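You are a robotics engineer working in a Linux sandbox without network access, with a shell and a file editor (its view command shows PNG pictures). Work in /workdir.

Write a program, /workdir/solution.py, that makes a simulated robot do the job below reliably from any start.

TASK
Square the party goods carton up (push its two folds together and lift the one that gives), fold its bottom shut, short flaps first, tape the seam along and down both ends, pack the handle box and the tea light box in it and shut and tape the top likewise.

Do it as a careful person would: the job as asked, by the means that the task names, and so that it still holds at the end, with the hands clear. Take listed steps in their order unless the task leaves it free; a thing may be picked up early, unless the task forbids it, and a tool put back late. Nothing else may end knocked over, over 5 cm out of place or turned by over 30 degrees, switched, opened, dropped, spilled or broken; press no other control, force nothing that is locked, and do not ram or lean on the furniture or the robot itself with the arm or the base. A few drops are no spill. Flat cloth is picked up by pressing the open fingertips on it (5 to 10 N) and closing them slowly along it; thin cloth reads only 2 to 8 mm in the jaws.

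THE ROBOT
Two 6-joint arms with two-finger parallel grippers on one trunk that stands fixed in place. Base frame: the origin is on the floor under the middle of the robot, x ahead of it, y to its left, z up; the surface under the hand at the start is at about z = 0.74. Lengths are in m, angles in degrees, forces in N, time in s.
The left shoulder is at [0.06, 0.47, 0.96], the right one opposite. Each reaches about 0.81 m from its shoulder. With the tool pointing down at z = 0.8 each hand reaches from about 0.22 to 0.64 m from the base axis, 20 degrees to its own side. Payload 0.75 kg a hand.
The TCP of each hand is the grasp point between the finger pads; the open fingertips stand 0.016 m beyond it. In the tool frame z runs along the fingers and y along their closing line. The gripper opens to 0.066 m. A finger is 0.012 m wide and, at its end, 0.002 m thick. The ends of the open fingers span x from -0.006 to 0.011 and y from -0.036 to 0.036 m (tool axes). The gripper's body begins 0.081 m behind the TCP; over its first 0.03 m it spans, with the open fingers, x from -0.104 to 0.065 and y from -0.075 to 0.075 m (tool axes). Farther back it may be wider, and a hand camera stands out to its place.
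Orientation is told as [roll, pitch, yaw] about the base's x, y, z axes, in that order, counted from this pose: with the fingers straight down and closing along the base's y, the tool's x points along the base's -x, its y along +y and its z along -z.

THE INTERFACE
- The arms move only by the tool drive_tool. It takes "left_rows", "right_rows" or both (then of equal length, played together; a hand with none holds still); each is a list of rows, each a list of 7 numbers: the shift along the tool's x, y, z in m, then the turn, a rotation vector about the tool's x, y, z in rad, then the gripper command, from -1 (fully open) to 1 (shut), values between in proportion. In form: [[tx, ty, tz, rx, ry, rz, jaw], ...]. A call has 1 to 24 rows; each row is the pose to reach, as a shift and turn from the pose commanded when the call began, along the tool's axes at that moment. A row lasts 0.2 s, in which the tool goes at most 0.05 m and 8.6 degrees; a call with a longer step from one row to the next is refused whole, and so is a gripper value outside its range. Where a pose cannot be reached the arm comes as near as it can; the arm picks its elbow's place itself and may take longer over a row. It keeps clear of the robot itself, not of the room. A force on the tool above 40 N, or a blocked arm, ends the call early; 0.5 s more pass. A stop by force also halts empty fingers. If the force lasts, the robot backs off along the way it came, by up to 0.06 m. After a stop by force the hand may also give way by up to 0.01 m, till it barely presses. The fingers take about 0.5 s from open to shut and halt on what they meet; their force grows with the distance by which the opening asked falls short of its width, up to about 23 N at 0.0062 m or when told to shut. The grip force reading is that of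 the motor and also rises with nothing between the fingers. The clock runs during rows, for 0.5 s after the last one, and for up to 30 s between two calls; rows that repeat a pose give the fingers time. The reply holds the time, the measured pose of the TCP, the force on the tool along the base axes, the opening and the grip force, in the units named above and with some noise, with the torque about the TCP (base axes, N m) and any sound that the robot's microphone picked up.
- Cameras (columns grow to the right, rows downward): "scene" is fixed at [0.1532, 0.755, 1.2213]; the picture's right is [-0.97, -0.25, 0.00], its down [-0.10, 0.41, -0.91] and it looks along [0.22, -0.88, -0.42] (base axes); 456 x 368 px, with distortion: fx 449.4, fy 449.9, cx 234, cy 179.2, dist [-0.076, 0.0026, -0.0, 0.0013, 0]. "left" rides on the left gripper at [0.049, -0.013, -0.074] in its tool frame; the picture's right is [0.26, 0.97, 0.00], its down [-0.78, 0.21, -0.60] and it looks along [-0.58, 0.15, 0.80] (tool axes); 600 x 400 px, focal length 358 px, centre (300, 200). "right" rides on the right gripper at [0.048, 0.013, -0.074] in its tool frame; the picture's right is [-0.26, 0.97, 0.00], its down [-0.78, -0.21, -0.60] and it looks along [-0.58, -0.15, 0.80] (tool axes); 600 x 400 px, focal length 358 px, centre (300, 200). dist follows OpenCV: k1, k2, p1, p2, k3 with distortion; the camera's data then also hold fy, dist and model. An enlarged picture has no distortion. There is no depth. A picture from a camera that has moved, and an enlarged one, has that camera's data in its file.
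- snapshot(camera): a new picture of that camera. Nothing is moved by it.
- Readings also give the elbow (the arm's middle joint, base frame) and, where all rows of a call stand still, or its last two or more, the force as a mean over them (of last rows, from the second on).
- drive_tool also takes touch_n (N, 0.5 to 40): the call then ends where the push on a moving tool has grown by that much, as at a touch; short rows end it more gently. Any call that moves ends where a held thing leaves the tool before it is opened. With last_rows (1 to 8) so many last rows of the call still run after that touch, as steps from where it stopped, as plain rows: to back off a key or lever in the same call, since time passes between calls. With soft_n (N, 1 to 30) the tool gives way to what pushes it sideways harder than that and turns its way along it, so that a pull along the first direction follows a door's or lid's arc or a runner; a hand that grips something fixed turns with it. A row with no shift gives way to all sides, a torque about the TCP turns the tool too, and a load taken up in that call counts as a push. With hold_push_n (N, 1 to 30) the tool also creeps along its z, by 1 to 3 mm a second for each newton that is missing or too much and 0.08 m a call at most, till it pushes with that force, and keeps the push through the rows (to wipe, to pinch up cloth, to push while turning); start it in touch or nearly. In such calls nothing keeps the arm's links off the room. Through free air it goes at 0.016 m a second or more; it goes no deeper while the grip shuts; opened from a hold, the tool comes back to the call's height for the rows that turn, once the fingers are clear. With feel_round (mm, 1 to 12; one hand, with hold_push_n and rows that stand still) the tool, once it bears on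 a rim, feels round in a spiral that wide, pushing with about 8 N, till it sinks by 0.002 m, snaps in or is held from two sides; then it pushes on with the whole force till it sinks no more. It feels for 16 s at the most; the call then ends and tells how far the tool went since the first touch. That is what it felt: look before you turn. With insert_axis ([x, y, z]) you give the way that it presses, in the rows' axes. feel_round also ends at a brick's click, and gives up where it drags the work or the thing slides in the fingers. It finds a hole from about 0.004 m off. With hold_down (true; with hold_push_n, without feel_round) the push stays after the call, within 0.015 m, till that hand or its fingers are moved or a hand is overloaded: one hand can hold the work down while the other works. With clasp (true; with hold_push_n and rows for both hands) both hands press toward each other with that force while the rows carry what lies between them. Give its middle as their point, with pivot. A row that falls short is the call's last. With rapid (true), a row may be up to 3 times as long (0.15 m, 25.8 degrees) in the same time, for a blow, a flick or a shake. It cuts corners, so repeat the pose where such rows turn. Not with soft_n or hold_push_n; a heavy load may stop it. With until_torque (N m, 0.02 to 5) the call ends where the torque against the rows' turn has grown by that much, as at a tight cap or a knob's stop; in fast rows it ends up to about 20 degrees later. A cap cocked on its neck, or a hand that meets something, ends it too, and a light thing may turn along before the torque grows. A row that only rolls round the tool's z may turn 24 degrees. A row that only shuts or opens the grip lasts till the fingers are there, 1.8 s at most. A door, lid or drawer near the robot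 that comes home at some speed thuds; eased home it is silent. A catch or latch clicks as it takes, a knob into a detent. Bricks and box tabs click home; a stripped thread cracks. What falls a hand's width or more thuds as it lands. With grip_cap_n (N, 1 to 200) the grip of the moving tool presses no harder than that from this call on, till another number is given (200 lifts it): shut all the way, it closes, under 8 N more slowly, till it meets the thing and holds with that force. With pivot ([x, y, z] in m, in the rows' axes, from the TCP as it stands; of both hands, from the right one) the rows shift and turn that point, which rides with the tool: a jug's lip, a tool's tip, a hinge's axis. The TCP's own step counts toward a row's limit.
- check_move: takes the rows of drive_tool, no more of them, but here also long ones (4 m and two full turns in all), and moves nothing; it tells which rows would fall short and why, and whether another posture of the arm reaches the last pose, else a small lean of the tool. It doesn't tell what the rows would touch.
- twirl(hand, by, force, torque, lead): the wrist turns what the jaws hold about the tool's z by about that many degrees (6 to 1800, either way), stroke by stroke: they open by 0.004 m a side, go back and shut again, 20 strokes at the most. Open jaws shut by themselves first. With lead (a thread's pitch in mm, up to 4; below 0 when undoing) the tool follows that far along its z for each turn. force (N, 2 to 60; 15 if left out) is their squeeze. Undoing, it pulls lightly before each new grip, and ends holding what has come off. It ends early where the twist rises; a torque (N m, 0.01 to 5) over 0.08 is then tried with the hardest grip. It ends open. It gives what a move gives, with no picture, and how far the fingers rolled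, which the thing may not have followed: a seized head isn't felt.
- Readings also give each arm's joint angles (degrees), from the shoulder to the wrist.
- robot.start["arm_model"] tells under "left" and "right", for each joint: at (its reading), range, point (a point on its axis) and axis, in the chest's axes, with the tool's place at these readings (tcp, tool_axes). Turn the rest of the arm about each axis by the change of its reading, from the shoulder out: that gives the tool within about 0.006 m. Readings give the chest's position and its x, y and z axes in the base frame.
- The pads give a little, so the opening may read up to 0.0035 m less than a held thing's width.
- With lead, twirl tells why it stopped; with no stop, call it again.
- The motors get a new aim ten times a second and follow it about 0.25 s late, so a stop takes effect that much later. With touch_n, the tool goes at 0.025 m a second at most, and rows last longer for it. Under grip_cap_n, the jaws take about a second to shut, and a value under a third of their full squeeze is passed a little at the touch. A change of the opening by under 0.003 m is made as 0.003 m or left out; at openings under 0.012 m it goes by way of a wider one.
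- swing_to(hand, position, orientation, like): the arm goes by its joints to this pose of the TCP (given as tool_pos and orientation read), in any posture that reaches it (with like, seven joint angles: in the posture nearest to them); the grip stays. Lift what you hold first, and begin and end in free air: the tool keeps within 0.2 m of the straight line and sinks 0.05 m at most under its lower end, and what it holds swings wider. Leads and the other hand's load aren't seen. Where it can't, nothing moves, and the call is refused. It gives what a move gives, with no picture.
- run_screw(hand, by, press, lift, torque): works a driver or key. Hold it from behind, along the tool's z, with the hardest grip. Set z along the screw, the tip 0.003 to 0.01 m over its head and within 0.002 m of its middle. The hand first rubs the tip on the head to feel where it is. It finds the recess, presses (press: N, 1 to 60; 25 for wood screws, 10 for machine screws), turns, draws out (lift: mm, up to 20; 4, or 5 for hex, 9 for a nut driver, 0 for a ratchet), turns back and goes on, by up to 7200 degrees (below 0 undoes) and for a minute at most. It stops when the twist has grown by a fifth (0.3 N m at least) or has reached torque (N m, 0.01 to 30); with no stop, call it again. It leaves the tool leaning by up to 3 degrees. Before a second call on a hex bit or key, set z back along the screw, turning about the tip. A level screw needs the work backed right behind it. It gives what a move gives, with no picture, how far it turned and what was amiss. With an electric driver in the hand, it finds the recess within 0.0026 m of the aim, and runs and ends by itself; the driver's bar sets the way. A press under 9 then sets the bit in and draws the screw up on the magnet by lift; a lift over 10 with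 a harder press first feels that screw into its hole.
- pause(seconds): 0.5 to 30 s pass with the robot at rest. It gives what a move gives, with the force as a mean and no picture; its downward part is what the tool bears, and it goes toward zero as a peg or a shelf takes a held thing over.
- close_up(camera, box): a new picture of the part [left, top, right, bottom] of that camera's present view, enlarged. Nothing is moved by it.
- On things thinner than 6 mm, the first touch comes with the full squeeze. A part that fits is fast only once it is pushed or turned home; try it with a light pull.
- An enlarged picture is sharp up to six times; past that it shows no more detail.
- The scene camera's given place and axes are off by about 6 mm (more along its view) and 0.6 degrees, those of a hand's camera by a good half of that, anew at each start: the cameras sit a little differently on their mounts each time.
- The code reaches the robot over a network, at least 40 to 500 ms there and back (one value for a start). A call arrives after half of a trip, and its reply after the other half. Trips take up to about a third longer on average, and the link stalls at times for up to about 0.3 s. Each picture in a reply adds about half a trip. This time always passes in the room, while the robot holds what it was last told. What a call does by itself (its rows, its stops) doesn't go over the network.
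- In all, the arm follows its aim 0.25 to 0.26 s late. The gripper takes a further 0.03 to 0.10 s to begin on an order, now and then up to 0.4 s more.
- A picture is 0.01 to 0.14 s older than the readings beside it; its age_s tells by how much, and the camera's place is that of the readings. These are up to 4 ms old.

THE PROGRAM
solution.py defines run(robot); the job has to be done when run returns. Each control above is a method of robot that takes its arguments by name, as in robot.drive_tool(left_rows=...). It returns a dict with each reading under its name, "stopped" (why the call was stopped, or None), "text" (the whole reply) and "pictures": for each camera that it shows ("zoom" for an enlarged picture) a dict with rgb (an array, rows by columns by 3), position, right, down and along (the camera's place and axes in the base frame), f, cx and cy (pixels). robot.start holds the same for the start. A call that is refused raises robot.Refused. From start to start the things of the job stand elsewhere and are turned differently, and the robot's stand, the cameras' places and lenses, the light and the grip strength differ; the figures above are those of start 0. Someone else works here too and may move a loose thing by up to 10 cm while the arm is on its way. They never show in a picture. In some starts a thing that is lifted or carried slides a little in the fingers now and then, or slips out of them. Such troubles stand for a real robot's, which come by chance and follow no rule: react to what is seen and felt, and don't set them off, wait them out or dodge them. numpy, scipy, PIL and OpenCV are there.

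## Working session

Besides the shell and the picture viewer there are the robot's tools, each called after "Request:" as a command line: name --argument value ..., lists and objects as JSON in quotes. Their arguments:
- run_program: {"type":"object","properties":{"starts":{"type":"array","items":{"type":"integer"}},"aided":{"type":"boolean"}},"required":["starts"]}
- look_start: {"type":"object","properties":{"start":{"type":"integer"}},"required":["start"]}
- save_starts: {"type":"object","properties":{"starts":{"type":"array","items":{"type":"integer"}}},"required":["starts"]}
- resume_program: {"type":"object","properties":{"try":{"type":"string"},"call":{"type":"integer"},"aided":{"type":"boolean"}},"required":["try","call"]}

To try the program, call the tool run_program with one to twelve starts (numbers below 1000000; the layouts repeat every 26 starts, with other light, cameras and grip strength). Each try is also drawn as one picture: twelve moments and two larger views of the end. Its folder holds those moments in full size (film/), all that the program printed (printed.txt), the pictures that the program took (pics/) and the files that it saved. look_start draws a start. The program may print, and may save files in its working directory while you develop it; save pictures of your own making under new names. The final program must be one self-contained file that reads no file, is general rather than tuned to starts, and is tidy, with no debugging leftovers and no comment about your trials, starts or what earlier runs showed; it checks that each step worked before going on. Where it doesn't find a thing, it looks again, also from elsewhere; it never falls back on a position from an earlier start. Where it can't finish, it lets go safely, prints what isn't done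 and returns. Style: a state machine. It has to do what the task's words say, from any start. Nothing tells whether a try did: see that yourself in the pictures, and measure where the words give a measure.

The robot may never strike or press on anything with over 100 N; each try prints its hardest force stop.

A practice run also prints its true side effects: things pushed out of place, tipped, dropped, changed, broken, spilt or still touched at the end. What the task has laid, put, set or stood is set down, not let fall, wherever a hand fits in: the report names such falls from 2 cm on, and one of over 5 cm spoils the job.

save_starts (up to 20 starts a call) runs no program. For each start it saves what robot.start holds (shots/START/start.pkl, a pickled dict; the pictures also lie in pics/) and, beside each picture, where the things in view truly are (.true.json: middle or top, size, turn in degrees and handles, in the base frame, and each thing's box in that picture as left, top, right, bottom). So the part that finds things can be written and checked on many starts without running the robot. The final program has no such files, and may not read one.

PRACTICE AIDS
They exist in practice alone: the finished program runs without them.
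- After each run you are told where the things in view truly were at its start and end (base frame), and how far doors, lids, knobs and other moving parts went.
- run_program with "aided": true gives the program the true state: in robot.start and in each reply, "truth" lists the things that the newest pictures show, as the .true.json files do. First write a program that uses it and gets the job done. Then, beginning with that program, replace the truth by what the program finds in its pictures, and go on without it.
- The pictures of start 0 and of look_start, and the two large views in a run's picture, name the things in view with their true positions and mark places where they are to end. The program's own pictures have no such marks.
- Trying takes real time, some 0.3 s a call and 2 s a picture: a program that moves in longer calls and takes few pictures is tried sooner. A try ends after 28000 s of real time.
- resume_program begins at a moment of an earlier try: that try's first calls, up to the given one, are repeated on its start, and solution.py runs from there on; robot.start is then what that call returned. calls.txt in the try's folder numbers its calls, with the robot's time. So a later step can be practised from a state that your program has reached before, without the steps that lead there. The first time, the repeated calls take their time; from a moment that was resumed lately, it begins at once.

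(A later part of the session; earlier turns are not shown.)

```bash
cd /workdir && for s in 13 7 3 0 21 22 1 2; do echo "## $s"; awk '/break_creases:1106/{n++; a[n]=$0; next} {if(n){ print a[5]; print a[7]; print a[n]; n=0}}' runs/118_start$s/trace.txt | sed 's/break_creases:1106//' | cut -c1-120; done; grep -A2 "turn_for_taping" runs/118_start{13,7,21,22,1,2}/log.txt | grep standing | cut -c9-175
```

```text
## 13
[118]  l (415 33 993) d(9 8 1) F(4 -3 7) w27 r (416 -126 994) d(10 -11 6) F(2 -4 7) w27   
[120]  l (418 21 982) d(11 8 1) F(6 -4 8) w31 r (415 -110 981) d(8 -7 4) F(5 1 7) w30   
[122]  l (420 15 970) d(14 9 1) F(7 -4 7) w30 r (412 -101 965) d(6 -5 1) F(3 -0 7) w30   
[166]  l (366 -68 998) d(19 11 -5) F(5 0 3) w26 r (331 -164 998) d(4 -5 0) F(1 -0 4) w24   
[168]  l (364 -80 989) d(20 11 -7) F(7 -6 5) w29 r (335 -154 992) d(5 -6 1) F(1 -2 5) w29   
[170]  l (363 -87 982) d(21 11 -6) F(7 -6 6) w29 r (338 -147 983) d(6 -7 1) F(3 0 4) w29   
## 7
[89]  l (417 34 991) d(12 8 3) F(6 -3 9) w27 r (414 -122 994) d(9 -9 7) F(1 -4 5) w25   
[91]  l (419 24 985) d(13 10 8) F(4 2 12) w35 r (417 -110 987) d(12 -9 9) F(4 -1 10) w32   
[93]  l (424 20 990) d(19 12 25) F(2 4 21) w36 r (413 -99 972) d(7 -5 7) F(1 -2 6) w32   
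[137]  l (360 -68 1001) d(15 9 -2) F(3 0 6) w26 r (331 -164 1003) d(4 -6 5) F(-1 -3 10) w25   
[139]  l (358 -80 998) d(16 9 1) F(2 2 8) w34 r (334 -153 1000) d(5 -6 9) F(-5 -7 13) w32   
[141]  l (361 -87 1002) d(21 9 14) F(2 3 13) w34 r (338 -144 990) d(7 -5 8) F(1 -5 5) w32   
## 3
[128]  l (417 32 996) d(9 9 6) F(5 -4 9) w27 r (416 -126 996) d(10 -9 6) F(1 -4 7) w27   
[130]  l (417 19 989) d(9 8 8) F(5 -1 10) w31 r (416 -112 987) d(10 -8 7) F(4 0 11) w31   
[132]  l (420 11 976) d(12 7 9) F(6 -2 9) w30 r (413 -103 975) d(8 -6 9) F(2 -2 8) w30   
## 0
[125]  l (416 34 995) d(9 7 2) F(5 -2 5) w27 r (415 -124 994) d(9 -9 5) F(2 -2 6) w27   
[127]  l (415 19 981) d(8 5 -2) F(6 -6 6) w31 r (415 -109 983) d(9 -6 4) F(4 -0 6) w31   
[129]  l (415 12 969) d(8 5 -1) F(7 -4 4) w31 r (413 -100 966) d(7 -4 1) F(7 2 5) w30   
## 21
[125]  l (426 42 996) d(20 18 5) F(6 -0 10) w24 r (422 -133 997) d(15 -16 9) F(2 -4 13) w25   
[127]  l (435 35 993) d(29 24 12) F(5 4 14) w30 r (430 -128 995) d(23 -23 17) F(2 -9 16) w29   
[129]  l (443 33 994) d(37 28 26) F(3 10 21) w34 r (435 -120 989) d(28 -23 25) F(3 -8 22) w39   
[152]  l (416 34 999) d(8 8 7) F(2 0 10) w28 r (418 -125 1000) d(10 -8 6) F(4 -1 9) w27   
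[154]  l (419 23 994) d(11 8 12) F(2 -1 12) w32 r (420 -113 993) d(12 -9 9) F(5 0 12) w30   
[156]  l (424 16 991) d(16 9 22) F(3 3 16) w33 r (422 -106 985) d(14 -10 14) F(2 -4 14) w30   
[200]  l (362 -69 1005) d(15 9 3) F(6 -3 7) w24 r (329 -163 1001) d(3 -4 2) F(-0 -1 8) w26   
[202]  l (363 -78 1002) d(19 12 7) F(2 1 11) w31 r (333 -154 999) d(4 -6 7) F(-4 -8 14) w31   
[204]  l (364 -87 1009) d(22 10 22) F(3 3 17) w31 r (335 -144 989) d(5 -5 5) F(-1 -3 6) w32   
## 22
[141]  l (408 35 997) d(7 6 -4) F(5 -4 8) w27 r (412 -125 997) d(9 -8 2) F(3 0 7) w27   
[143]  l (408 22 987) d(7 6 -4) F(5 -4 9) w30 r (412 -112 987) d(9 -8 3) F(6 0 10) w30   
[145]  l (412 15 980) d(11 6 2) F(5 -3 10) w30 r (412 -105 979) d(10 -7 8) F(2 -2 12) w32   
[192]  l (356 -67 1003) d(13 7 -9) F(5 -6 7) w25 r (329 -166 1007) d(4 -5 -0) F(-0 -2 4) w26   
[194]  l (354 -77 999) d(13 8 -6) F(2 -1 9) w30 r (332 -154 998) d(4 -5 -2) F(1 0 5) w29   
[196]  l (355 -85 1003) d(16 8 7) F(1 4 13) w30 r (335 -148 988) d(6 -6 -3) F(1 1 4) w29   
## 1
[126]  l (415 31 993) d(8 8 2) F(1 1 4) w26 r (418 -127 995) d(10 -11 5) F(4 -1 5) w26   
[128]  l (414 16 977) d(7 6 -3) F(7 -6 5) w30 r (417 -111 982) d(10 -8 2) F(5 2 7) w30   
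[130]  l (415 9 965) d(8 5 -3) F(6 -6 4) w29 r (416 -103 967) d(9 -6 0) F(6 2 6) w30   
[176]  l (361 -66 999) d(17 10 -7) F(6 -7 4) w24 r (332 -166 1001) d(6 -7 1) F(1 -2 7) w25   
[178]  l (358 -77 991) d(17 10 -8) F(7 -6 5) w29 r (336 -156 996) d(6 -7 2) F(1 -2 9) w30   
[180]  l (356 -86 985) d(16 9 -4) F(7 -7 3) w32 r (339 -145 988) d(8 -5 3) F(2 1 4) w31   
[654]  l (384 30 918) d(9 6 4) F(3 1 4) w27 r (383 -123 914) d(7 -9 4) F(1 -4 5) w26   
[656]  l (383 16 908) d(8 5 4) F(4 -2 4) w30 r (381 -108 905) d(5 -7 5) F(1 -1 6) w30   
[658]  l (383 7 895) d(8 3 4) F(4 -3 3) w30 r (381 -98 893) d(5 -4 6) F(0 -2 7) w30   
[676]  l (377 25 920) d(3 0 6) F(0 -1 4) w26 r (378 -121 911) d(1 -3 -1) F(3 4 2) w26   
[678]  l (379 13 910) d(5 1 6) F(0 -0 4) w29 r (380 -108 905) d(2 -3 3) F(1 0 4) w29   
[680]  l (380 5 896) d(6 -0 5) F(2 -2 5) w29 r (379 -100 895) d(2 -2 6) F(-0 -1 6) w32   
[721]  l (379 24 920) d(1 1 6) F(-0 0 4) w26 r (381 -114 915) d(0 -1 -3) F(5 5 2) w26   
[723]  l (380 10 909) d(3 -1 5) F(2 -2 3) w29 r (383 -103 909) d(2 -2 2) F(1 2 3) w29   
[725]  l (381 3 895) d(3 -1 4) F(4 -6 5) w32 r (383 -95 900) d(2 -1 6) F(-0 0 5) w32   
## 2
[134]  l (416 32 997) d(9 7 6) F(4 -2 9) w26 r (415 -127 995) d(9 -9 7) F(2 -3 8) w26   
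[136]  l (418 20 990) d(10 7 9) F(4 -2 12) w30 r (418 -115 989) d(12 -10 11) F(3 -1 13) w31   
[138]  l (424 16 988) d(16 10 20) F(-1 6 13) w33 r (425 -111 987) d(19 -12 22) F(4 -5 20) w34   
[185]  l (358 -69 1011) d(10 5 3) F(6 -6 9) w27 r (331 -162 1003) d(4 -4 3) F(-0 -1 9) w27   
[187]  l (355 -81 1003) d(10 4 1) F(5 -7 7) w30 r (334 -152 1000) d(5 -4 7) F(-0 -2 11) w31   
[189]  l (358 -86 989) d(15 7 -4) F(7 -7 3) w30 r (337 -141 1003) d(6 -1 19) F(-2 -4 21) w31   
[635]  l (383 27 921) d(6 3 8) F(1 2 5) w26 r (384 -122 921) d(7 -5 5) F(0 -3 6) w26   
[637]  l (383 12 911) d(6 1 8) F(4 -3 5) w29 r (385 -107 912) d(7 -3 7) F(0 -3 6) w29   
[639]  l (382 4 895) d(5 -1 6) F(7 -7 4) w32 r (385 -98 901) d(8 -1 9) F(1 0 7) w30   
_start13/log.txt-   [145] standing (397 -44 87.0) skew -2 short [85. 86.] long [-2. -1.] | lbf=104 lw=88 rbf=105 sup 0.84
_start13/log.txt-   [156] standing (383 -123 165.1)err(3 1 -0.9) skew -3 short [98. 94.] long [-1. -0.] | lbf=96 lw=88 sup 0.76
_start13/log.txt-   [175] standing (369 -124 165.5)err(4 2 -0.5) skew -3 short [90. 86.] long [27. 32.] | bbf=33 fbf=26 lbf=94 lw=88 rbf=90 sup 0.83 0.84 0.81
_start7/log.txt-   [116] standing (398 -55 91.0) skew -2 short [96. 89.] long [ 0. -2.] | lbf=106 lw=88 rbf=107 sup 0.87
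_start7/log.txt-   [127] standing (358 -133 168.4)err(6 3 -0.6) skew -3 short [88. 91.] long [-0. -1.] | lbf=99 rbf=100 sup 0.89
_start7/log.txt-   [146] standing (369 -138 166.1)err(6 1 -0.9) skew -2 short [87. 97.] long [32. 17.] | bbf=16 fbf=31 lbf=90 lw=88 rbf=91 sup 0.89 0.90 0.90
_start21/log.txt-   [179] standing (397 -53 92.4) skew -2 short [104.  89.] long [ 0. -2.] | lbf=108 lw=88 rbf=109 sup 0.81
_start21/log.txt-   [190] standing (358 -132 172.2)err(3 -3 1.2) skew -2 short [ 90. 100.] long [ 1. -3.] | lbf=104 lw=88 sup 0.79
_start21/log.txt-   [209] standing (365 -146 169.6)err(5 -2 0.6) skew -2 short [76. 99.] long [31. 16.] | bbf=17 fbf=30 lbf=93 lw=88 rbf=90 sup 0.83 0.83 0.77
_start22/log.txt-   [168] standing (398 -45 90.2) skew -1 short [95. 97.] long [ 0. -1.] | lbf=103 lw=88 rbf=104 sup 0.78
_start22/log.txt-   [179] standing (350 -133 167.3)err(1 -2 -1.7) skew -3 short [95. 95.] long [-1.  2.] | lbf=99 lw=88 rbf=100 sup 0.79
_start22/log.txt-   [201] standing (361 -144 167.4)err(3 -3 -1.6) skew -3 short [92. 93.] long [28. 20.] | bbf=14 fbf=30 lbf=93 lw=88 rbf=91 sup 0.46 0.81 0.80
_start1/log.txt-   [153] standing (400 -49 88.6) skew -2 short [ 88. 104.] long [-1. -1.] | lbf=105 lw=88 rbf=106 sup 0.77
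_start1/log.txt-   [163] standing (364 -132 168.5)err(2 4 -0.5) skew -3 short [86. 86.] long [ 2. -1.] | lbf=99 lw=88 rbf=100 sup 0.83
_start1/log.txt-   [185] standing (371 -120 164.0)err(1 7 0.0) skew -3 short [ 89. 104.] long [30. 31.] | bbf=29 fbf=28 lbf=97 lw=88 rbf=98 sup 0.72 0.81 0.81
_start2/log.txt-   [161] standing (395 -42 89.0) skew -2 short [89. 86.] long [-0. -1.] | lbf=106 lw=88 rbf=106 sup 0.78
_start2/log.txt-   [172] standing (358 -134 166.1)err(1 -1 0.1) skew -3 short [99. 94.] long [-0. -0.] | lbf=94 lw=88 rbf=93 sup 0.85
_start2/log.txt-   [194] standing (367 -106 162.7)err(-1 2 0.7) skew -2 short [ 77. 105.] long [17. 36.] | bbf=33 fbf=15 lbf=94 lw=88 sup 0.80 0.87 0.82
```

```bash
cd /workdir; wc -l src/*.py; cat src/a_base.py
```

```text
   354 src/a_base.py
   514 src/b_eyes.py
   335 src/c_hands.py
   156 src/d_boxes.py
   273 src/e_gun.py
   360 src/f_job.py
   176 src/z_dev.py
    27 src/zz_exp.py
  2195 total
"""Erects the party goods carton, tapes its bottom, packs the two boxes and tapes its top.

The job is a state machine (see Job): each state looks, acts, checks its result and names the
next state. Lengths are in m, angles in degrees, forces in N, all in the robot's base frame.
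"""
import contextlib
import copy
import itertools
import math
from collections import Counter, namedtuple

import cv2
import numpy as np
from scipy import ndimage
from scipy.spatial.transform import Rotation

TABLE = 0.74
HANDS = ("left", "right")
SIDE = {"left": 1.0, "right": -1.0}

# The carton: outer half sizes, wall height, flap length, and the flat blank about its front wall.
HALF_LENGTH, HALF_WIDTH, WALL, FLAP, BOARD = 0.1235, 0.0885, 0.121, 0.085, 0.0035
FOLDS = {"left": 0.12, "right": -0.29}
RIM_INVERTED = TABLE + FLAP + WALL
RIM_UPRIGHT = TABLE + 2 * BOARD + WALL
RIM = {"bottom": RIM_INVERTED, "top": RIM_UPRIGHT}
TOP = {end: rim + BOARD for end, rim in RIM.items()}
BOX_SIZES = {"handle box": (0.15, 0.055, 0.038), "tea light box": (0.125, 0.045, 0.036)}
BOX_COLOURS = {"handle box": "purple", "tea light box": "orange"}

# The tape gun as it lies, from the middle of its roll and the table: where it is gripped, and its roller.
GUN_GRIP, GUN_ROLLER = np.array([-0.118, -0.0265, 0.029]), np.array([0.105, -0.06, 0.029])
ROLLER_RADIUS, ROLLER_END, TAPE_WIDTH = 0.012, 0.027, 0.048


class Trouble(Exception):
    """A step did not work out."""


class Unseen(Trouble):
    """A thing is not in the pictures where it was looked for."""


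class Dropped(Trouble):
    """What the hand held has left it."""


# ---------------------------------------------------------------------------- geometry

def vec(*values):
    return np.array(values, float)


UP = vec(0, 0, 1)


def sind(angle):
    return math.sin(math.radians(angle))


def cosd(angle):
    return math.cos(math.radians(angle))


def wrap(angle, period=360):
    return (angle + period / 2) % period - period / 2


def unit(v):
    return np.asarray(v, float) / np.linalg.norm(v)


def heading(azimuth):
    return vec(cosd(azimuth), sind(azimuth), 0)


def azimuth_of(v):
    return math.degrees(math.atan2(v[1], v[0]))


def rot_x(angle):
    c, s = cosd(angle), sind(angle)
    return np.array([[1, 0, 0], [0, c, -s], [0, s, c]])


def rot_y(angle):
    c, s = cosd(angle), sind(angle)
    return np.array([[c, 0, s], [0, 1, 0], [-s, 0, c]])


def rot_z(angle):
    c, s = cosd(angle), sind(angle)
    return np.array([[c, -s, 0], [s, c, 0], [0, 0, 1]])


def rotvec(matrix):
    return Rotation.from_matrix(matrix).as_rotvec()


def turned(vector):
    return Rotation.from_rotvec(vector).as_matrix()


class Place(namedtuple("Place", "x y yaw")):
    """Where a thing stands on the table."""

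    def point(self, along=0.0, across=0.0, z=0.0):
        return vec(self.x, self.y, 0) + rot_z(self.yaw) @ vec(along, across, z)

    def local(self, point):
        return (point - self.point()) @ rot_z(self.yaw)

    def distance(self, other):
        return math.hypot(self.x - other.x, self.y - other.y)

    def toward(self, other, share):
        return Place(*(a + (b - a) * share for a, b in zip(self, other)))

    def corners(self, length, width):
        return np.array([self.point(a * length / 2, b * width / 2)
                         for a, b in ((1, 1), (-1, 1), (-1, -1), (1, -1))])


# ---------------------------------------------------------------------------- the arms

Pose = namedtuple("Pose", "p R jaw")
OPEN, SHUT = -1.0, 1.0
TIP = vec(0.003, 0, 0.016)
TOOL_DOWN = np.diag([-1.0, 1.0, -1.0])
SHOULDER = {"left": vec(0.06, 0.47, 0.96), "right": vec(0.06, -0.47, 0.96)}
UPPER_ARM, FOREARM, HAND = math.hypot(0.3, 0.06), 0.3, 0.1997
ELBOW_OFFSET = math.degrees(math.atan2(0.06, 0.3))
WRIST_TO_TOOL = np.array([[0, 0, 1.0], [0, 1, 0], [-1, 0, 0]])
JOINT_LOW, JOINT_HIGH = vec(-175, -104, 2, -175, -105, -175), vec(175, 70, 178, 175, 126, 175)
STIFFNESS = vec(85, 240, 350, 140, 600, 20)


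def jaw_for(width):
    return float(np.clip(1 - 2 * width / 0.066, OPEN, SHUT))


def leaning(azimuth, tilt, roll=0):
    """Tool axes with the wrist leaning by tilt toward azimuth and the closing line level.

    With roll 0 the hand's camera is on the lower side, with roll 180 on the upper side.
    """
    return rot_z(azimuth + 180) @ rot_y(-tilt) @ TOOL_DOWN @ rot_z(roll)


def tip_at(point, axes, jaw):
    return Pose(point - axes @ TIP, axes, jaw)


def shifted(pose, shift):
    return pose._replace(p=pose.p + shift)


RESTING = {hand: Pose(vec(0.30, 0.30 * SIDE[hand], 1.20), leaning(100 * SIDE[hand], 18), OPEN) for hand in HANDS}


def forward(hand, q):
    """The tool's place and axes at the joint angles q."""
    side = -SIDE[hand]
    base = rot_z(side * q[0])
    forearm = base @ rot_y(q[1] + q[2] - 90)
    wrist = SHOULDER[hand] + base @ rot_y(q[1] + ELBOW_OFFSET) @ UP * UPPER_ARM + forearm[:, 0] * FOREARM
    axes = forearm @ rot_x(side * q[3]) @ rot_y(q[4]) @ rot_x(side * q[5]) @ WRIST_TO_TOOL
    return wrist + axes[:, 2] * HAND, axes


def stretch(hand, pose):
    """How far the wrist is from the shoulder."""
    return np.linalg.norm(pose.p - pose.R[:, 2] * HAND - SHOULDER[hand])


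def posture(hand, pose, margin=0.0):
    """The joint angles for a pose, with the wrist bent forward, or None where it is out of reach."""
    side, reach = -SIDE[hand], stretch(hand, pose)
    if not 0.1 < reach < UPPER_ARM + FOREARM - 1e-4:
        return None
    wrist = pose.p - pose.R[:, 2] * HAND - SHOULDER[hand]
    at_shoulder = math.acos((UPPER_ARM ** 2 + reach ** 2 - FOREARM ** 2) / (2 * UPPER_ARM * reach))
    at_elbow = math.acos((UPPER_ARM ** 2 + FOREARM ** 2 - reach ** 2) / (2 * UPPER_ARM * FOREARM))
    swing = azimuth_of(wrist)
    lift = math.degrees(math.atan2(math.hypot(*wrist[:2]), wrist[2]) - at_shoulder) - ELBOW_OFFSET
    bend = 180 - math.degrees(at_elbow) + ELBOW_OFFSET
    m = (rot_z(swing) @ rot_y(lift + bend - 90)).T @ pose.R @ WRIST_TO_TOOL.T
    q = vec(side * swing, lift, bend, side * math.degrees(math.atan2(m[1, 0], -m[2, 0])),
            math.degrees(math.acos(np.clip(m[0, 0], -1, 1))), side * math.degrees(math.atan2(m[0, 1], m[0, 2])))
    return q if min((q - JOINT_LOW).min(), (JOINT_HIGH - q).min()) >= margin else None


def within_reach(hand, *poses):
    """Whether the arm takes all these poses with something to spare."""
    postures = [posture(hand, pose, 4) for pose in poses]
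    return (all(q is not None and q[4] > 12 for q in postures)
            and all(stretch(hand, pose) < 0.596 for pose in poses)
            and all(np.abs(a - b).max() < 120 for a, b in zip(postures, postures[1:])))


def viewpoint(hand, target, azimuth, distance):
    """A pose from which the hand's camera sees target between the open fingers, as nearly as asked as may be."""
    sight = unit(vec(-0.47, 0.12 * SIDE[hand], 0.88))
    camera = vec(0.049, -0.013 * SIDE[hand], -0.074)
    for turn, nearer, tilt in itertools.product((0, -15, 15, -30, 30), (0, 0.05, 0.1),
                                                (15, 20, 25, 30, 35, 40, 45, 10, 5, 0)):
        axes = leaning((azimuth + turn) * SIDE[hand], tilt)
        pose = Pose(target - axes @ ((distance - nearer) * sight + camera), axes, OPEN)
        if pose.p[0] > 0.22 and abs(pose.p[1]) < 0.6 and pose.p[2] > 1.02 and within_reach(hand, pose):
            return pose
    return RESTING[hand]


def pushing(hand, pose, force, point=TIP):
    """The command at which the soft joints keep the hand at pose while its point exerts force."""
    q = posture(hand, pose, -10)
    if q is None:
        raise Trouble(f"the {hand} hand cannot reach where it has to push")

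    def place(angles):
        p, axes = forward(hand, angles)
        return p + axes @ point

    jacobian = np.array([place(q + 0.01 * e) - place(q) for e in np.eye(6)]) / math.radians(0.01)
    return Pose(*forward(hand, q + np.degrees(jacobian @ force / STIFFNESS)), pose.jaw)


class Arms:
    """Drives the hands through poses in the base frame and keeps the latest readings."""

    def __init__(self, robot):
        self.robot = robot
        self.readings = robot.start
        self.heard = ""
        self.command = {hand: self.pose(hand, OPEN) for hand in HANDS}

    def call(self, tool, **arguments):
        try:
            reply = getattr(self.robot, tool)(**arguments)
        except self.robot.Refused as refusal:
            raise Trouble(f"the robot refused: {refusal}") from refusal
        if "left_tool_pos" in reply:
            self.readings = reply
        self.heard += " ".join(line for line in reply["text"].splitlines() if line.startswith("heard"))
        return reply

    def listen(self):
        """The sounds since the last time of asking."""
        heard, self.heard = self.heard, ""
        return heard

    def pose(self, hand, jaw=None):
        turn = Rotation.from_euler("xyz", self.readings[hand + "_orientation"], degrees=True)
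        return Pose(vec(*self.readings[hand + "_tool_pos"]), turn.as_matrix() @ TOOL_DOWN, jaw)

    def tip(self, hand):
        pose = self.pose(hand)
        return pose.p + pose.R @ TIP

    def width(self, hand):
        return self.readings[hand + "_width"]

    def force(self, hand):
        return vec(*self.readings[hand + "_wrist_force"])

    def torque(self, hand):
        return vec(*self.readings[hand + "_ft_torque"])

    def move(self, left=None, right=None, step=0.035, turn=7.0, hold=1, **options):
        """Goes in straight lines through a pose, or a list of poses, for each hand that is given."""
        paths = {hand: path if isinstance(path, list) else [path]
                 for hand, path in zip(HANDS, (left, right)) if path is not None}
        rows = {hand: [self.command[hand]] for hand in paths}
        for index in range(max(len(path) for path in paths.values())):
            legs = {}
            for hand, path in paths.items():
                start, goal = rows[hand][-1], path[min(index, len(path) - 1)]
                legs[hand] = start, goal, rotvec(start.R.T @ goal.R)
            count = max(max(np.linalg.norm(goal.p - start.p) / step, math.degrees(np.linalg.norm(arc)) / turn)
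                        for start, goal, arc in legs.values())
            count = max(1, math.ceil(count - 1e-6))
            for hand, (start, goal, arc) in legs.items():
                rows[hand] += [Pose(start.p + (goal.p - start.p) * share, start.R @ turned(arc * share), goal.jaw)
                               for share in np.arange(1, count + 1) / count]
        rows = {hand: poses[1:] + poses[-1:] * hold for hand, poses in rows.items()}
        for hand, poses in rows.items():
            if posture(hand, poses[-1]) is None:
                raise Trouble(f"the {hand} hand cannot reach {poses[-1].p.round(3)}")
        for first in range(0, len(next(iter(rows.values()))), 24):
            self.drive({hand: poses[first:first + 24] for hand, poses in rows.items()}, options)

    def drive(self, rows, options):
        arguments = dict(options)
        for hand, poses in rows.items():
            p, axes, _ = self.command[hand]
            arguments[hand + "_rows"] = [
                [float(v) for v in (*((pose.p - p) @ axes), *rotvec(axes.T @ pose.R), pose.jaw)] for pose in poses]
        reply = self.call("drive_tool", **arguments)
        stop = reply["stopped"] or next((line for line in reply["text"].splitlines() if "out of reach" in line), None)
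        for hand, poses in rows.items():
            self.command[hand] = self.pose(hand, poses[-1].jaw) if stop else poses[-1]
        if stop:
            raise (Dropped if "left the tool" in stop else Trouble)(stop.split(";")[0])

    def both(self, path_of, **options):
        self.move(**{hand: path_of(hand) for hand in HANDS}, **options)

    def swing(self, left=None, right=None, step=0.035, turn=7.0):
        """Goes by the joints to a pose for each hand that is given."""
        goals = {hand: goal for hand, goal in zip(HANDS, (left, right)) if goal is not None}
        ends = {}
        for hand, goal in goals.items():
            start, end = posture(hand, self.command[hand], -10), posture(hand, goal)
            if start is None:
                start = np.delete(self.readings[hand + "_joint angles"], 2)
            if end is None:
                raise Trouble(f"the {hand} hand cannot reach {goal.p.round(3)}")
            ends[hand] = start, end
        for count in itertools.count(2):
            paths = {hand: [Pose(*forward(hand, start + (end - start) * share), goals[hand].jaw)
                            for share in np.linspace(0, 1, count + 1)] for hand, (start, end) in ends.items()}
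            if all(np.linalg.norm(b.p - a.p) < step and math.degrees(np.linalg.norm(rotvec(a.R.T @ b.R))) < turn
                   for path in paths.values() for a, b in zip(path, path[1:])):
                break
        self.move(**{hand: path[1:] for hand, path in paths.items()}, step=step, turn=turn)

    def settle(self, axes=(1, 1, 1), tolerance=0.0015, **goals):
        """Corrects the commands till the hands read where they should; returns the corrections."""
        for _ in range(4):
            errors = {hand: (goal.p - self.pose(hand).p) * axes for hand, goal in goals.items()}
            if all(np.abs(error).max() < tolerance for error in errors.values()):
                break
            self.move(**{hand: shifted(self.command[hand], np.clip(error, -0.012, 0.012))
                         for hand, error in errors.items()})
        return {hand: self.command[hand].p - goal.p for hand, goal in goals.items()}

    def grip(self, hand, jaw, hold=3, **options):
        self.move(**{hand: self.command[hand]._replace(jaw=jaw)}, hold=hold, **options)

    def retreat(self, hands=HANDS):
        """Lets go, draws the hands back along their fingers and lifts them clear of everything on the table."""
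        for hand in hands:
            if self.width(hand) < 0.064 and self.width(hand) > 0.001:
                self.grip(hand, OPEN, grip_cap_n=200)
        for rise in (0.0, 0.1, 0.2, 0.3):
            goals = {}
            for hand in hands:
                pose = self.pose(hand, self.command[hand].jaw)
                back = shifted(pose, min(0.1, 1.08 - pose.p[2]) * UP if rise else -0.04 * pose.R[:, 2])
                if pose.p[2] < 1.05 and posture(hand, back) is not None:
                    goals[hand] = back
            if goals:
                self.move(**goals, step=0.02)
        self.swing(**{hand: RESTING[hand] for hand in hands})
```

```bash
cd /workdir; cat src/c_hands.py
```

```text
# ---------------------------------------------------------------------------- handling the carton

BLANK_MIDDLE = sum(FOLDS.values()) / 2
ROLLING_AXIS = TABLE + 0.235
CLASP = 17
OVERBEND = 135
TWIST = 40

# A way to roll: the left hand's wall, the heights of the walls' middle before and after, the clasp's
# offset from it (ahead, up), the angle, and the hands' twist and droop at the outset.
Way = namedtuple("Way", "wall heights offset angle twist droop")
STAND_UP = Way(0, (TABLE + HALF_WIDTH, RIM_INVERTED - WALL / 2), (-0.03, 0.015), 90, 45, 0)
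TURN_OVER = Way(-90, (RIM_INVERTED - WALL / 2, RIM_UPRIGHT - WALL / 2), (0, -0.024), -180, 195, 4)
CARRY_LEVEL = {end: Way(-90, (rim - WALL / 2,) * 2, (0, 0), 0, 15, 0) for end, rim in RIM.items()}

# A pair of flaps: the left hand's wall, its hinge's distance from the middle and height over the rim, how
# far toward the robot the hands pinch and tilt, their outward lean at the outset and the end, and the bend.
Flaps = namedtuple("Flaps", "wall hinge lift nearer tilt leans bend")
SHORT_FLAPS = Flaps(0, HALF_LENGTH - BOARD / 2, 0, -0.01, 15, (0, 24), 72)
LONG_FLAPS = Flaps(-90, HALF_WIDTH - BOARD / 2, BOARD, 0.03, 25, (6, 33), 60)


def flap_point(carton, outward, hinge, rim, angle, radius, sideways=0.0):
    """A point just off a flap's outer face; outward is its wall's bearing in the carton's frame."""
    wall = Place(carton.x, carton.y, carton.yaw + outward)
    return wall.point(hinge - radius * sind(angle) + 0.003 * cosd(angle), sideways,
                      rim + radius * cosd(angle) + 0.003 * sind(angle))


class CartonWork:
    """The moves that the two hands make on the carton."""

    def __init__(self, arms):
        self.arms = arms

    def drag(self, start, goal, grips):
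        """Slides the flat blank under the fingertips; grips says how far along it each hand presses."""
        steps = math.ceil(max(start.distance(goal) / 0.02, abs(goal.yaw - start.yaw) / 4, 1))
        places = [start.toward(goal, share) for share in np.linspace(0, 1, steps + 1)]
        paths = {hand: self.pressing_path(hand, places, along) for hand, along in grips.items()}
        if not all(paths.values()):
            return False
        self.arms.swing(**{hand: shifted(path[0], 0.12 * UP) for hand, path in paths.items()})
        self.arms.move(**{hand: shifted(path[0], 0.015 * UP) for hand, path in paths.items()})
        pressed = {hand: [pushing(hand, pose, -(10 if pose.R[2, 2] < -cosd(16) else 20) * UP) for pose in path]
                   for hand, path in paths.items()}
        self.arms.move(**{hand: path[0] for hand, path in pressed.items()}, step=0.012)
        self.arms.move(**pressed, step=0.025, hold=2)
        self.arms.move(**{hand: shifted(path[-1], 0.02 * UP) for hand, path in paths.items()}, step=0.015)
        self.arms.move(**{hand: shifted(path[-1], 0.12 * UP) for hand, path in paths.items()})
        return True

    @staticmethod
    def pressing_path(hand, places, along):
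        """The most upright hand that reaches a spot of the blank at all of its places, if any does."""
        across = float(np.clip(min(place.x for place in places) - 0.35, -0.05, 0.04))
        points = [place.point(along, across, TABLE + 0.011) for place in places]
        lean = azimuth_of(SHOULDER[hand] - np.mean(points, axis=0))
        for tilt in (5, 15, 23, 30):
            path = [tip_at(point, leaning(lean, tilt), SHUT) for point in points]
            if within_reach(hand, shifted(path[0], 0.12 * UP), *path, shifted(path[-1], 0.12 * UP)):
                return path
        return None

    def raise_fold(self, blank, opening):
        """Pushes the two folds together and lifts the right one, till the carton lies open on its side.

        That fold gives only when its upper layer is pushed. So the right hand, leaning outward,
        stands on its outer finger, and the opening sets the height of the inner one.
        """
        arms = self.arms
        along = heading(blank.yaw)
        jaws = {"left": SHUT, "right": jaw_for(opening)}
        axes = {hand: leaning(blank.yaw + 90 - 90 * SIDE[hand], 29, -90 * SIDE[hand]) for hand in HANDS}
        inner = {"left": TIP, "right": TIP + vec(0, opening / 2, 0)}
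        standing = {"left": TABLE, "right": TABLE + opening * sind(29)}

        def finger(hand, point, inward=0.0, down=0.0):
            force = -inward * SIDE[hand] * along - down * UP
            return pushing(hand, Pose(point - axes[hand] @ inner[hand], axes[hand], jaws[hand]), force)

        def beside(hand, rise, down=0.0):
            return finger(hand, blank.point(FOLDS[hand] + SIDE[hand] * 0.018, 0, standing[hand] + rise), 0, down)

        def where(hand):
            pose = arms.pose(hand)
            return pose.p + pose.R @ inner[hand]

        arms.swing(**{hand: beside(hand, 0.13) for hand in HANDS})
        arms.both(lambda hand: beside(hand, 0.02))
        for rise in np.arange(0.002, -0.012, -0.003):
            hovering = [hand for hand in HANDS if rise > 0 or arms.force(hand)[2] < 9]
            if hovering:
                arms.move(**{hand: beside(hand, rise, 8) for hand in hovering}, step=0.006)
        floor, stop = where("left")[2], where("right")
        arms.move(right=finger("right", stop, 0, 12))

        def anchor():
            return blank.point(blank.local(where("left"))[0], 0, floor)

        down, track = 6.5, [anchor()]
        while len(track) < 3 or (len(track) < 10 and np.linalg.norm(track[-1] - track[-3]) > 0.003):
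            arms.move(left=finger("left", anchor(), 15, down), step=0.008)
            down = float(np.clip(down + 800 * (where("left")[2] - floor - 0.002), 3, 10))
            track.append(anchor())
        self.check_clasp((FOLDS["left"] - FOLDS["right"]) / 2)
        jaws["right"] = jaw_for(opening + 0.004)
        corner = where("left")
        arms.move(left=finger("left", corner, 15, 9), right=finger("right", stop, 20, 10), step=0.006, hold=2)
        arms.move(right=finger("right", where("right") + 0.025 * UP, 21), step=0.005, hold=2)
        corner, length = where("left"), np.linalg.norm(where("left") - where("right"))

        def lifting(angle, force, down=0.0):
            point = corner - (length - 0.17 + 0.17 * cosd(angle)) * along + (0.006 + 0.17 * sind(angle)) * UP
            inward, _, up = force * unit(corner - point) @ rot_z(blank.yaw)
            return finger("right", point, inward, down - up)

        arms.move(left=finger("left", corner, 11, 8), right=[lifting(20, 18), lifting(30, 14), lifting(38, 11)],
                  step=0.01)
        print("gave", length - np.linalg.norm(where("left") - where("right")))
        gave = np.linalg.norm(where("left") - where("right")) < length - 0.008
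        if gave:
            arms.move(left=finger("left", corner, 9, 8), right=lifting(50, 7), step=0.01)
            axes["left"] = leaning(blank.yaw, 45, -90)
            arms.move(left=finger("left", corner, 5, 6), step=0.01)
            arms.move(right=[lifting(angle, 5) for angle in range(55, 106, 5)], step=0.015)
            arms.move(left=finger("left", corner, 1, 2), right=lifting(105, 0, 5), step=0.01)
        else:
            arms.move(right=[lifting(25, 10), lifting(10, 10), lifting(2, 8)], step=0.01)
        arms.move(left=[finger("left", corner + out * along + up * UP)
                        for out, up in ((0.006, 0.005), (0.028, 0.03), (0.14, 0.25))], step=0.02)
        if gave:
            arms.move(right=[lifting(angle, 0) for angle in range(111, OVERBEND + 1, 4)], step=0.012, hold=2)
            arms.move(right=[lifting(angle, 0) for angle in range(OVERBEND, 110, -4)], step=0.012)
        arms.move(right=[finger("right", where("right") - distance * axes["right"][:, 2])
                         for distance in (0.01, 0.05, 0.15)], step=0.012)

    def roll(self, start, goal, way):
        """Clasps two opposite walls and turns the carton about the line between the hands.

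        The hands stay nearly square to the walls, since a fingertip that leans slides off. The open left
        hand meets its wall first and gives the turn; the shut right hand bears on one point opposite.
        """
        arms = self.arms
        half = HALF_WIDTH if way.wall % 180 else HALF_LENGTH
        start_z, goal_z = way.heights
        jaws = {"left": OPEN, "right": SHUT}

        def palm(hand, place, z, angle, outside):
            frame = rot_z(place.yaw + way.wall - 90)
            offset = vec(way.offset[0], SIDE[hand] * (half + outside), way.offset[1])
            axes = rot_x(SIDE[hand] * way.droop) @ rot_y(way.twist + angle) @ leaning(SIDE[hand] * 90, 90)
            return tip_at(place.point(z=z) + frame @ rot_y(angle) @ offset, frame @ axes, jaws[hand])

        def clasp(hand, place, z, angle):
            force = -SIDE[hand] * CLASP * heading(place.yaw + way.wall)
            return pushing(hand, palm(hand, place, z, angle, 0), force)

        def height(angle):
            return (rot_y(angle) @ vec(way.offset[0], 0, way.offset[1]))[2]

        def tips():
            return np.mean([arms.tip(hand)[2] for hand in HANDS])

        arms.swing(**{hand: palm(hand, start, start_z + 0.2, 0, 0.08) for hand in HANDS})
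        arms.both(lambda hand: palm(hand, start, start_z + 0.004, 0, 0.05))
        arms.both(lambda hand: palm(hand, start, start_z + 0.004, 0, 0.01 - 0.02 * SIDE[hand]), step=0.012)
        arms.both(lambda hand: clasp(hand, start, start_z + 0.004, 0), step=0.01, hold=2)
        self.check_clasp(half)
        sag = tips() - start_z - height(0)
        arms.both(lambda hand: [clasp(hand, start.toward(goal, share), start_z + 0.025, 0)
                                for share in np.linspace(0, 1, 6)], step=0.02, turn=5.1, hold=0)
        arms.both(lambda hand: [clasp(hand, goal, ROLLING_AXIS - height(angle), angle)
                                for angle in np.linspace(0, way.angle, abs(way.angle) // 10 + 1) if way.angle]
                  + [clasp(hand, goal, goal_z + 0.02, way.angle)], step=0.02, turn=5.1)
        self.check_clasp(half)
        drop = tips() - (goal_z + height(way.angle) + sag) + 0.004
        arms.both(lambda hand: shifted(arms.command[hand], -drop * UP), step=0.008)
        arms.both(lambda hand: palm(hand, goal, goal_z + 0.005, way.angle, 0.03), step=0.01)
        arms.both(lambda hand: palm(hand, goal, goal_z + 0.2, way.angle, 0.09))

    def check_clasp(self, half):
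        span = np.linalg.norm(self.arms.tip("left") - self.arms.tip("right"))
        print("span", round(span - 2 * half, 4))
        if not -0.028 < span - 2 * half < 0.045:
            raise Trouble("the carton is not between the hands")

    def steer(self, start, goal, rim):
        """Slides and turns the carton, holding it by the long flap that stands nearer to the right hand."""
        arms = self.arms

        def hand(place, rise, jaw):
            point = place.point(0, HALF_WIDTH - BOARD / 2, rim + FLAP - 0.03 + rise)
            return tip_at(point, leaning(place.yaw + 180, 12), jaw)

        arms.swing(right=hand(start, 0.07, OPEN))
        trim = arms.settle(right=hand(start, 0.07, OPEN))["right"]
        arms.move(right=shifted(hand(start, 0, OPEN), trim), step=0.015)
        arms.grip("right", SHUT, hold=4, grip_cap_n=200)
        self.check_pinch("right")
        steps = math.ceil(max(abs(goal.yaw - start.yaw) / 5, 1))
        arms.move(right=[shifted(hand(start.toward(goal, share), 0.004, SHUT), trim)
                         for share in np.linspace(0, 1, steps + 1)], step=0.015)
        arms.settle(axes=(1, 1, 0), tolerance=0.003, right=hand(goal, 0, SHUT))
        arms.grip("right", OPEN)
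        arms.move(right=shifted(arms.command["right"], 0.08 * UP), step=0.025)

    def break_creases(self, flaps, angles, carton, goal, rim):
        """Pinches two opposite flaps, which draws the limp carton square, takes it to goal and bends the flaps in.

        A fresh crease resists and then gives at once, so each flap stays caged between its hand's fingers.
        angles tells how far each hand's flap leans in already.
        """
        arms = self.arms

        def cage(hand, place, angle, rise=0.0, jaw=None):
            wall, angle = Place(place.x, place.y, place.yaw + flaps.wall + 90 - 90 * SIDE[hand]), max(angle, angles[hand])
            lean = np.interp(angle, (0, flaps.bend), flaps.leans)
            opening = 0.027 * sind(angle + lean) + 0.004 if angle else 0
            point = wall.point(flaps.hinge - 0.058 * sind(angle) - opening / 2 * cosd(lean), flaps.nearer * SIDE[hand],
                               rim + flaps.lift + 0.058 * cosd(angle) + opening / 2 * sind(lean) + rise)
            axes = rot_z(wall.yaw) @ rot_y(lean + 150 * rise) @ leaning(90 * SIDE[hand], flaps.tilt)
            return tip_at(point, axes, jaw_for(opening) if jaw is None else jaw)

        over = {hand: cage(hand, carton, 0, 0.06, OPEN) for hand in HANDS}
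        arms.swing(**over)
        trims = arms.settle(**over)
        arms.both(lambda hand: shifted(cage(hand, carton, 0, 0, OPEN), trims[hand]), step=0.02)
        arms.both(lambda hand: shifted(cage(hand, carton, 0), trims[hand]), hold=4, grip_cap_n=200)
        for hand in HANDS:
            if not angles[hand]:
                self.check_pinch(hand)
        arms.both(lambda hand: [shifted(cage(hand, carton.toward(goal, share), 0, 0.002), trims[hand])
                                for share in np.linspace(0, 1, 5)], step=0.012, turn=4)
        for angle in np.linspace(0, flaps.bend, 10)[1:]:
            arms.both(lambda hand: shifted(cage(hand, goal, angle), trims[hand]), step=0.005, hold=0)
        arms.both(lambda hand: shifted(cage(hand, goal, 40, 0.06), trims[hand]), step=0.02)

    def check_pinch(self, hand):
        print("flap", self.arms.width(hand))
        if not 0.0005 < self.arms.width(hand) < 0.008:
            raise Trouble("the flap is not between the fingers")

    def crease_short_flaps(self, carton, rim):
        """Presses both short flaps in against their walls, so that they stay below the rim when let go.

        The hands are twisted, which lets their bodies sink in between the long flaps. Where the
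        carton is out of square, the flaps' corners catch on the rim, and a sway frees them.
        """
        arms = self.arms

        def finger(hand, angle, radius, tilt, sway=0.0):
            outward = 90 - 90 * SIDE[hand]
            point = flap_point(carton, outward, 0.12, rim, angle, radius, sway)
            return tip_at(point, leaning(carton.yaw + outward, tilt, 180 + TWIST * SIDE[hand]), SHUT)

        def pressing(hand, tilt):
            while stretch(hand, finger(hand, 152 - tilt, 0.05, tilt)) > 0.59:
                tilt += 2
            return pushing(hand, finger(hand, 152 - tilt, 0.05, tilt), 9 * SIDE[hand] * heading(carton.yaw) - 3 * UP)

        arms.swing(**{hand: shifted(finger(hand, 5, 0.06, 25), 0.09 * UP) for hand in HANDS})
        arms.both(lambda hand: finger(hand, 5, 0.065, 25))
        arms.both(lambda hand: [finger(hand, 58, 0.055, 25), finger(hand, 80, 0.048, 22)], step=0.015, hold=0)
        for sway in (0, -0.008, -0.016, 0.008, 0.016, -0.012, -0.024, 0):
            arms.both(lambda hand: pushing(hand, finger(hand, 108, 0.045, 18, sway), -8 * UP), step=0.008, hold=2)
            if max(arms.tip(hand)[2] for hand in HANDS) < rim - 0.006:
                break
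        else:
            raise Trouble("the short flaps do not pass the rim")
        arms.both(lambda hand: [finger(hand, 125, 0.045, 10), finger(hand, 140, 0.045, 8)], step=0.015, hold=0)
        for lean in (0, 13, -13, 0):
            arms.both(lambda hand: pressing(hand, lean * SIDE[hand] if lean else 5), step=0.012, turn=4, hold=3)
        arms.both(lambda hand: [finger(hand, angle, 0.045, 6) for angle in (135, 110, 85)]
                  + [shifted(finger(hand, 85, 0.04, 5), 0.04 * UP), shifted(finger(hand, 85, 0.03, 25), 0.12 * UP)],
                  step=0.02)

    def shut_long_flaps(self, carton, rim):
        """Folds both long flaps down and leaves the left hand astride the seam, holding them."""
        arms = self.arms

        def fingers(hand, angle, radius=0.058, tilt=45, rise=0.0):
            outward, sideways = -90 * SIDE[hand], 0.03 * (hand == "right")
            point = flap_point(carton, outward, 0.085, rim + BOARD, angle, radius, sideways) + rise * UP
            return tip_at(point, leaning(carton.yaw + outward, tilt), OPEN)

        arms.swing(**{hand: fingers(hand, -10, 0.07, 55, 0.05) for hand in HANDS})
        arms.both(lambda hand: fingers(hand, -5, 0.066, 55))
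        arms.both(lambda hand: [fingers(hand, 30, 0.064, 50), fingers(hand, 50, 0.062)]
                  + [fingers(hand, angle) for angle in (62, 74, 85)] + [pushing(hand, fingers(hand, 90), -14 * UP)],
                  step=0.012)
        arms.move(left=[fingers("left", angle) for angle in (75, 55, 35)] + [fingers("left", 20, tilt=52, rise=0.04)],
                  step=0.02)
        self.hold_seam(carton, rim + BOARD)
        arms.move(right=[fingers("right", 90, rise=0.02), fingers("right", 30, 0.08, rise=0.02),
                         fingers("right", -45, 0.09, rise=0.06)], step=0.02)

    def hold_seam(self, carton, top):
        """Brings the left hand down astride the near end of the seam, taking the left flap along."""
        arms = self.arms

        def astride(across, height):
            return tip_at(carton.point(0.078, across, top + height), leaning(carton.yaw - 22, 30), OPEN)

        arms.swing(left=astride(-0.05, 0.10))
        arms.move(left=astride(-0.04, 0.06))
        trim = arms.settle(axes=(1, 1, 0), left=astride(-0.04, 0.06))["left"]
        arms.move(left=[shifted(astride(*stage), trim) for stage in ((-0.02, 0.04), (-0.008, 0.025), (0, 0.008))],
                  step=0.012)
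        arms.move(left=pushing("left", shifted(astride(0, 0), trim), -13 * UP), step=0.01)

    def lift_left(self):
        """Takes the left hand off the carton's top and to the side."""
        lifted = shifted(self.arms.pose("left", OPEN), 0.025 * UP)
        self.arms.move(left=[lifted, shifted(lifted, vec(0.02, 0.2, 0.04))], step=0.025)

    def watch_from_left(self, carton, top):
        """Turns the left hand's camera on the carton's top from the side, clear of the gun's way."""
        sight, camera = unit(vec(-0.34, 0.12, 0.93)), vec(0.049, -0.013, -0.074)
        axes = leaning(86, 60, 180)
        self.arms.swing(left=Pose(carton.point(-0.015, 0, top) - axes @ (0.37 * sight + camera), axes, OPEN))

    def steady(self, carton, top):
        """Presses on the left flap from the side, clear of the seam, so that the carton does not slide."""
        arms = self.arms

        def fingers(across, height):
            return tip_at(carton.point(0, across, top + height), leaning(carton.yaw - 90, 30, 180), OPEN)

        arms.swing(left=fingers(-0.2, 0.06))
        arms.move(left=fingers(-0.056, 0.015), step=0.025)
        trim = arms.settle(axes=(1, 1, 0), left=fingers(-0.056, 0.015))["left"]
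        arms.move(left=pushing("left", shifted(fingers(-0.066, 0), trim), -18 * UP), step=0.01)
```

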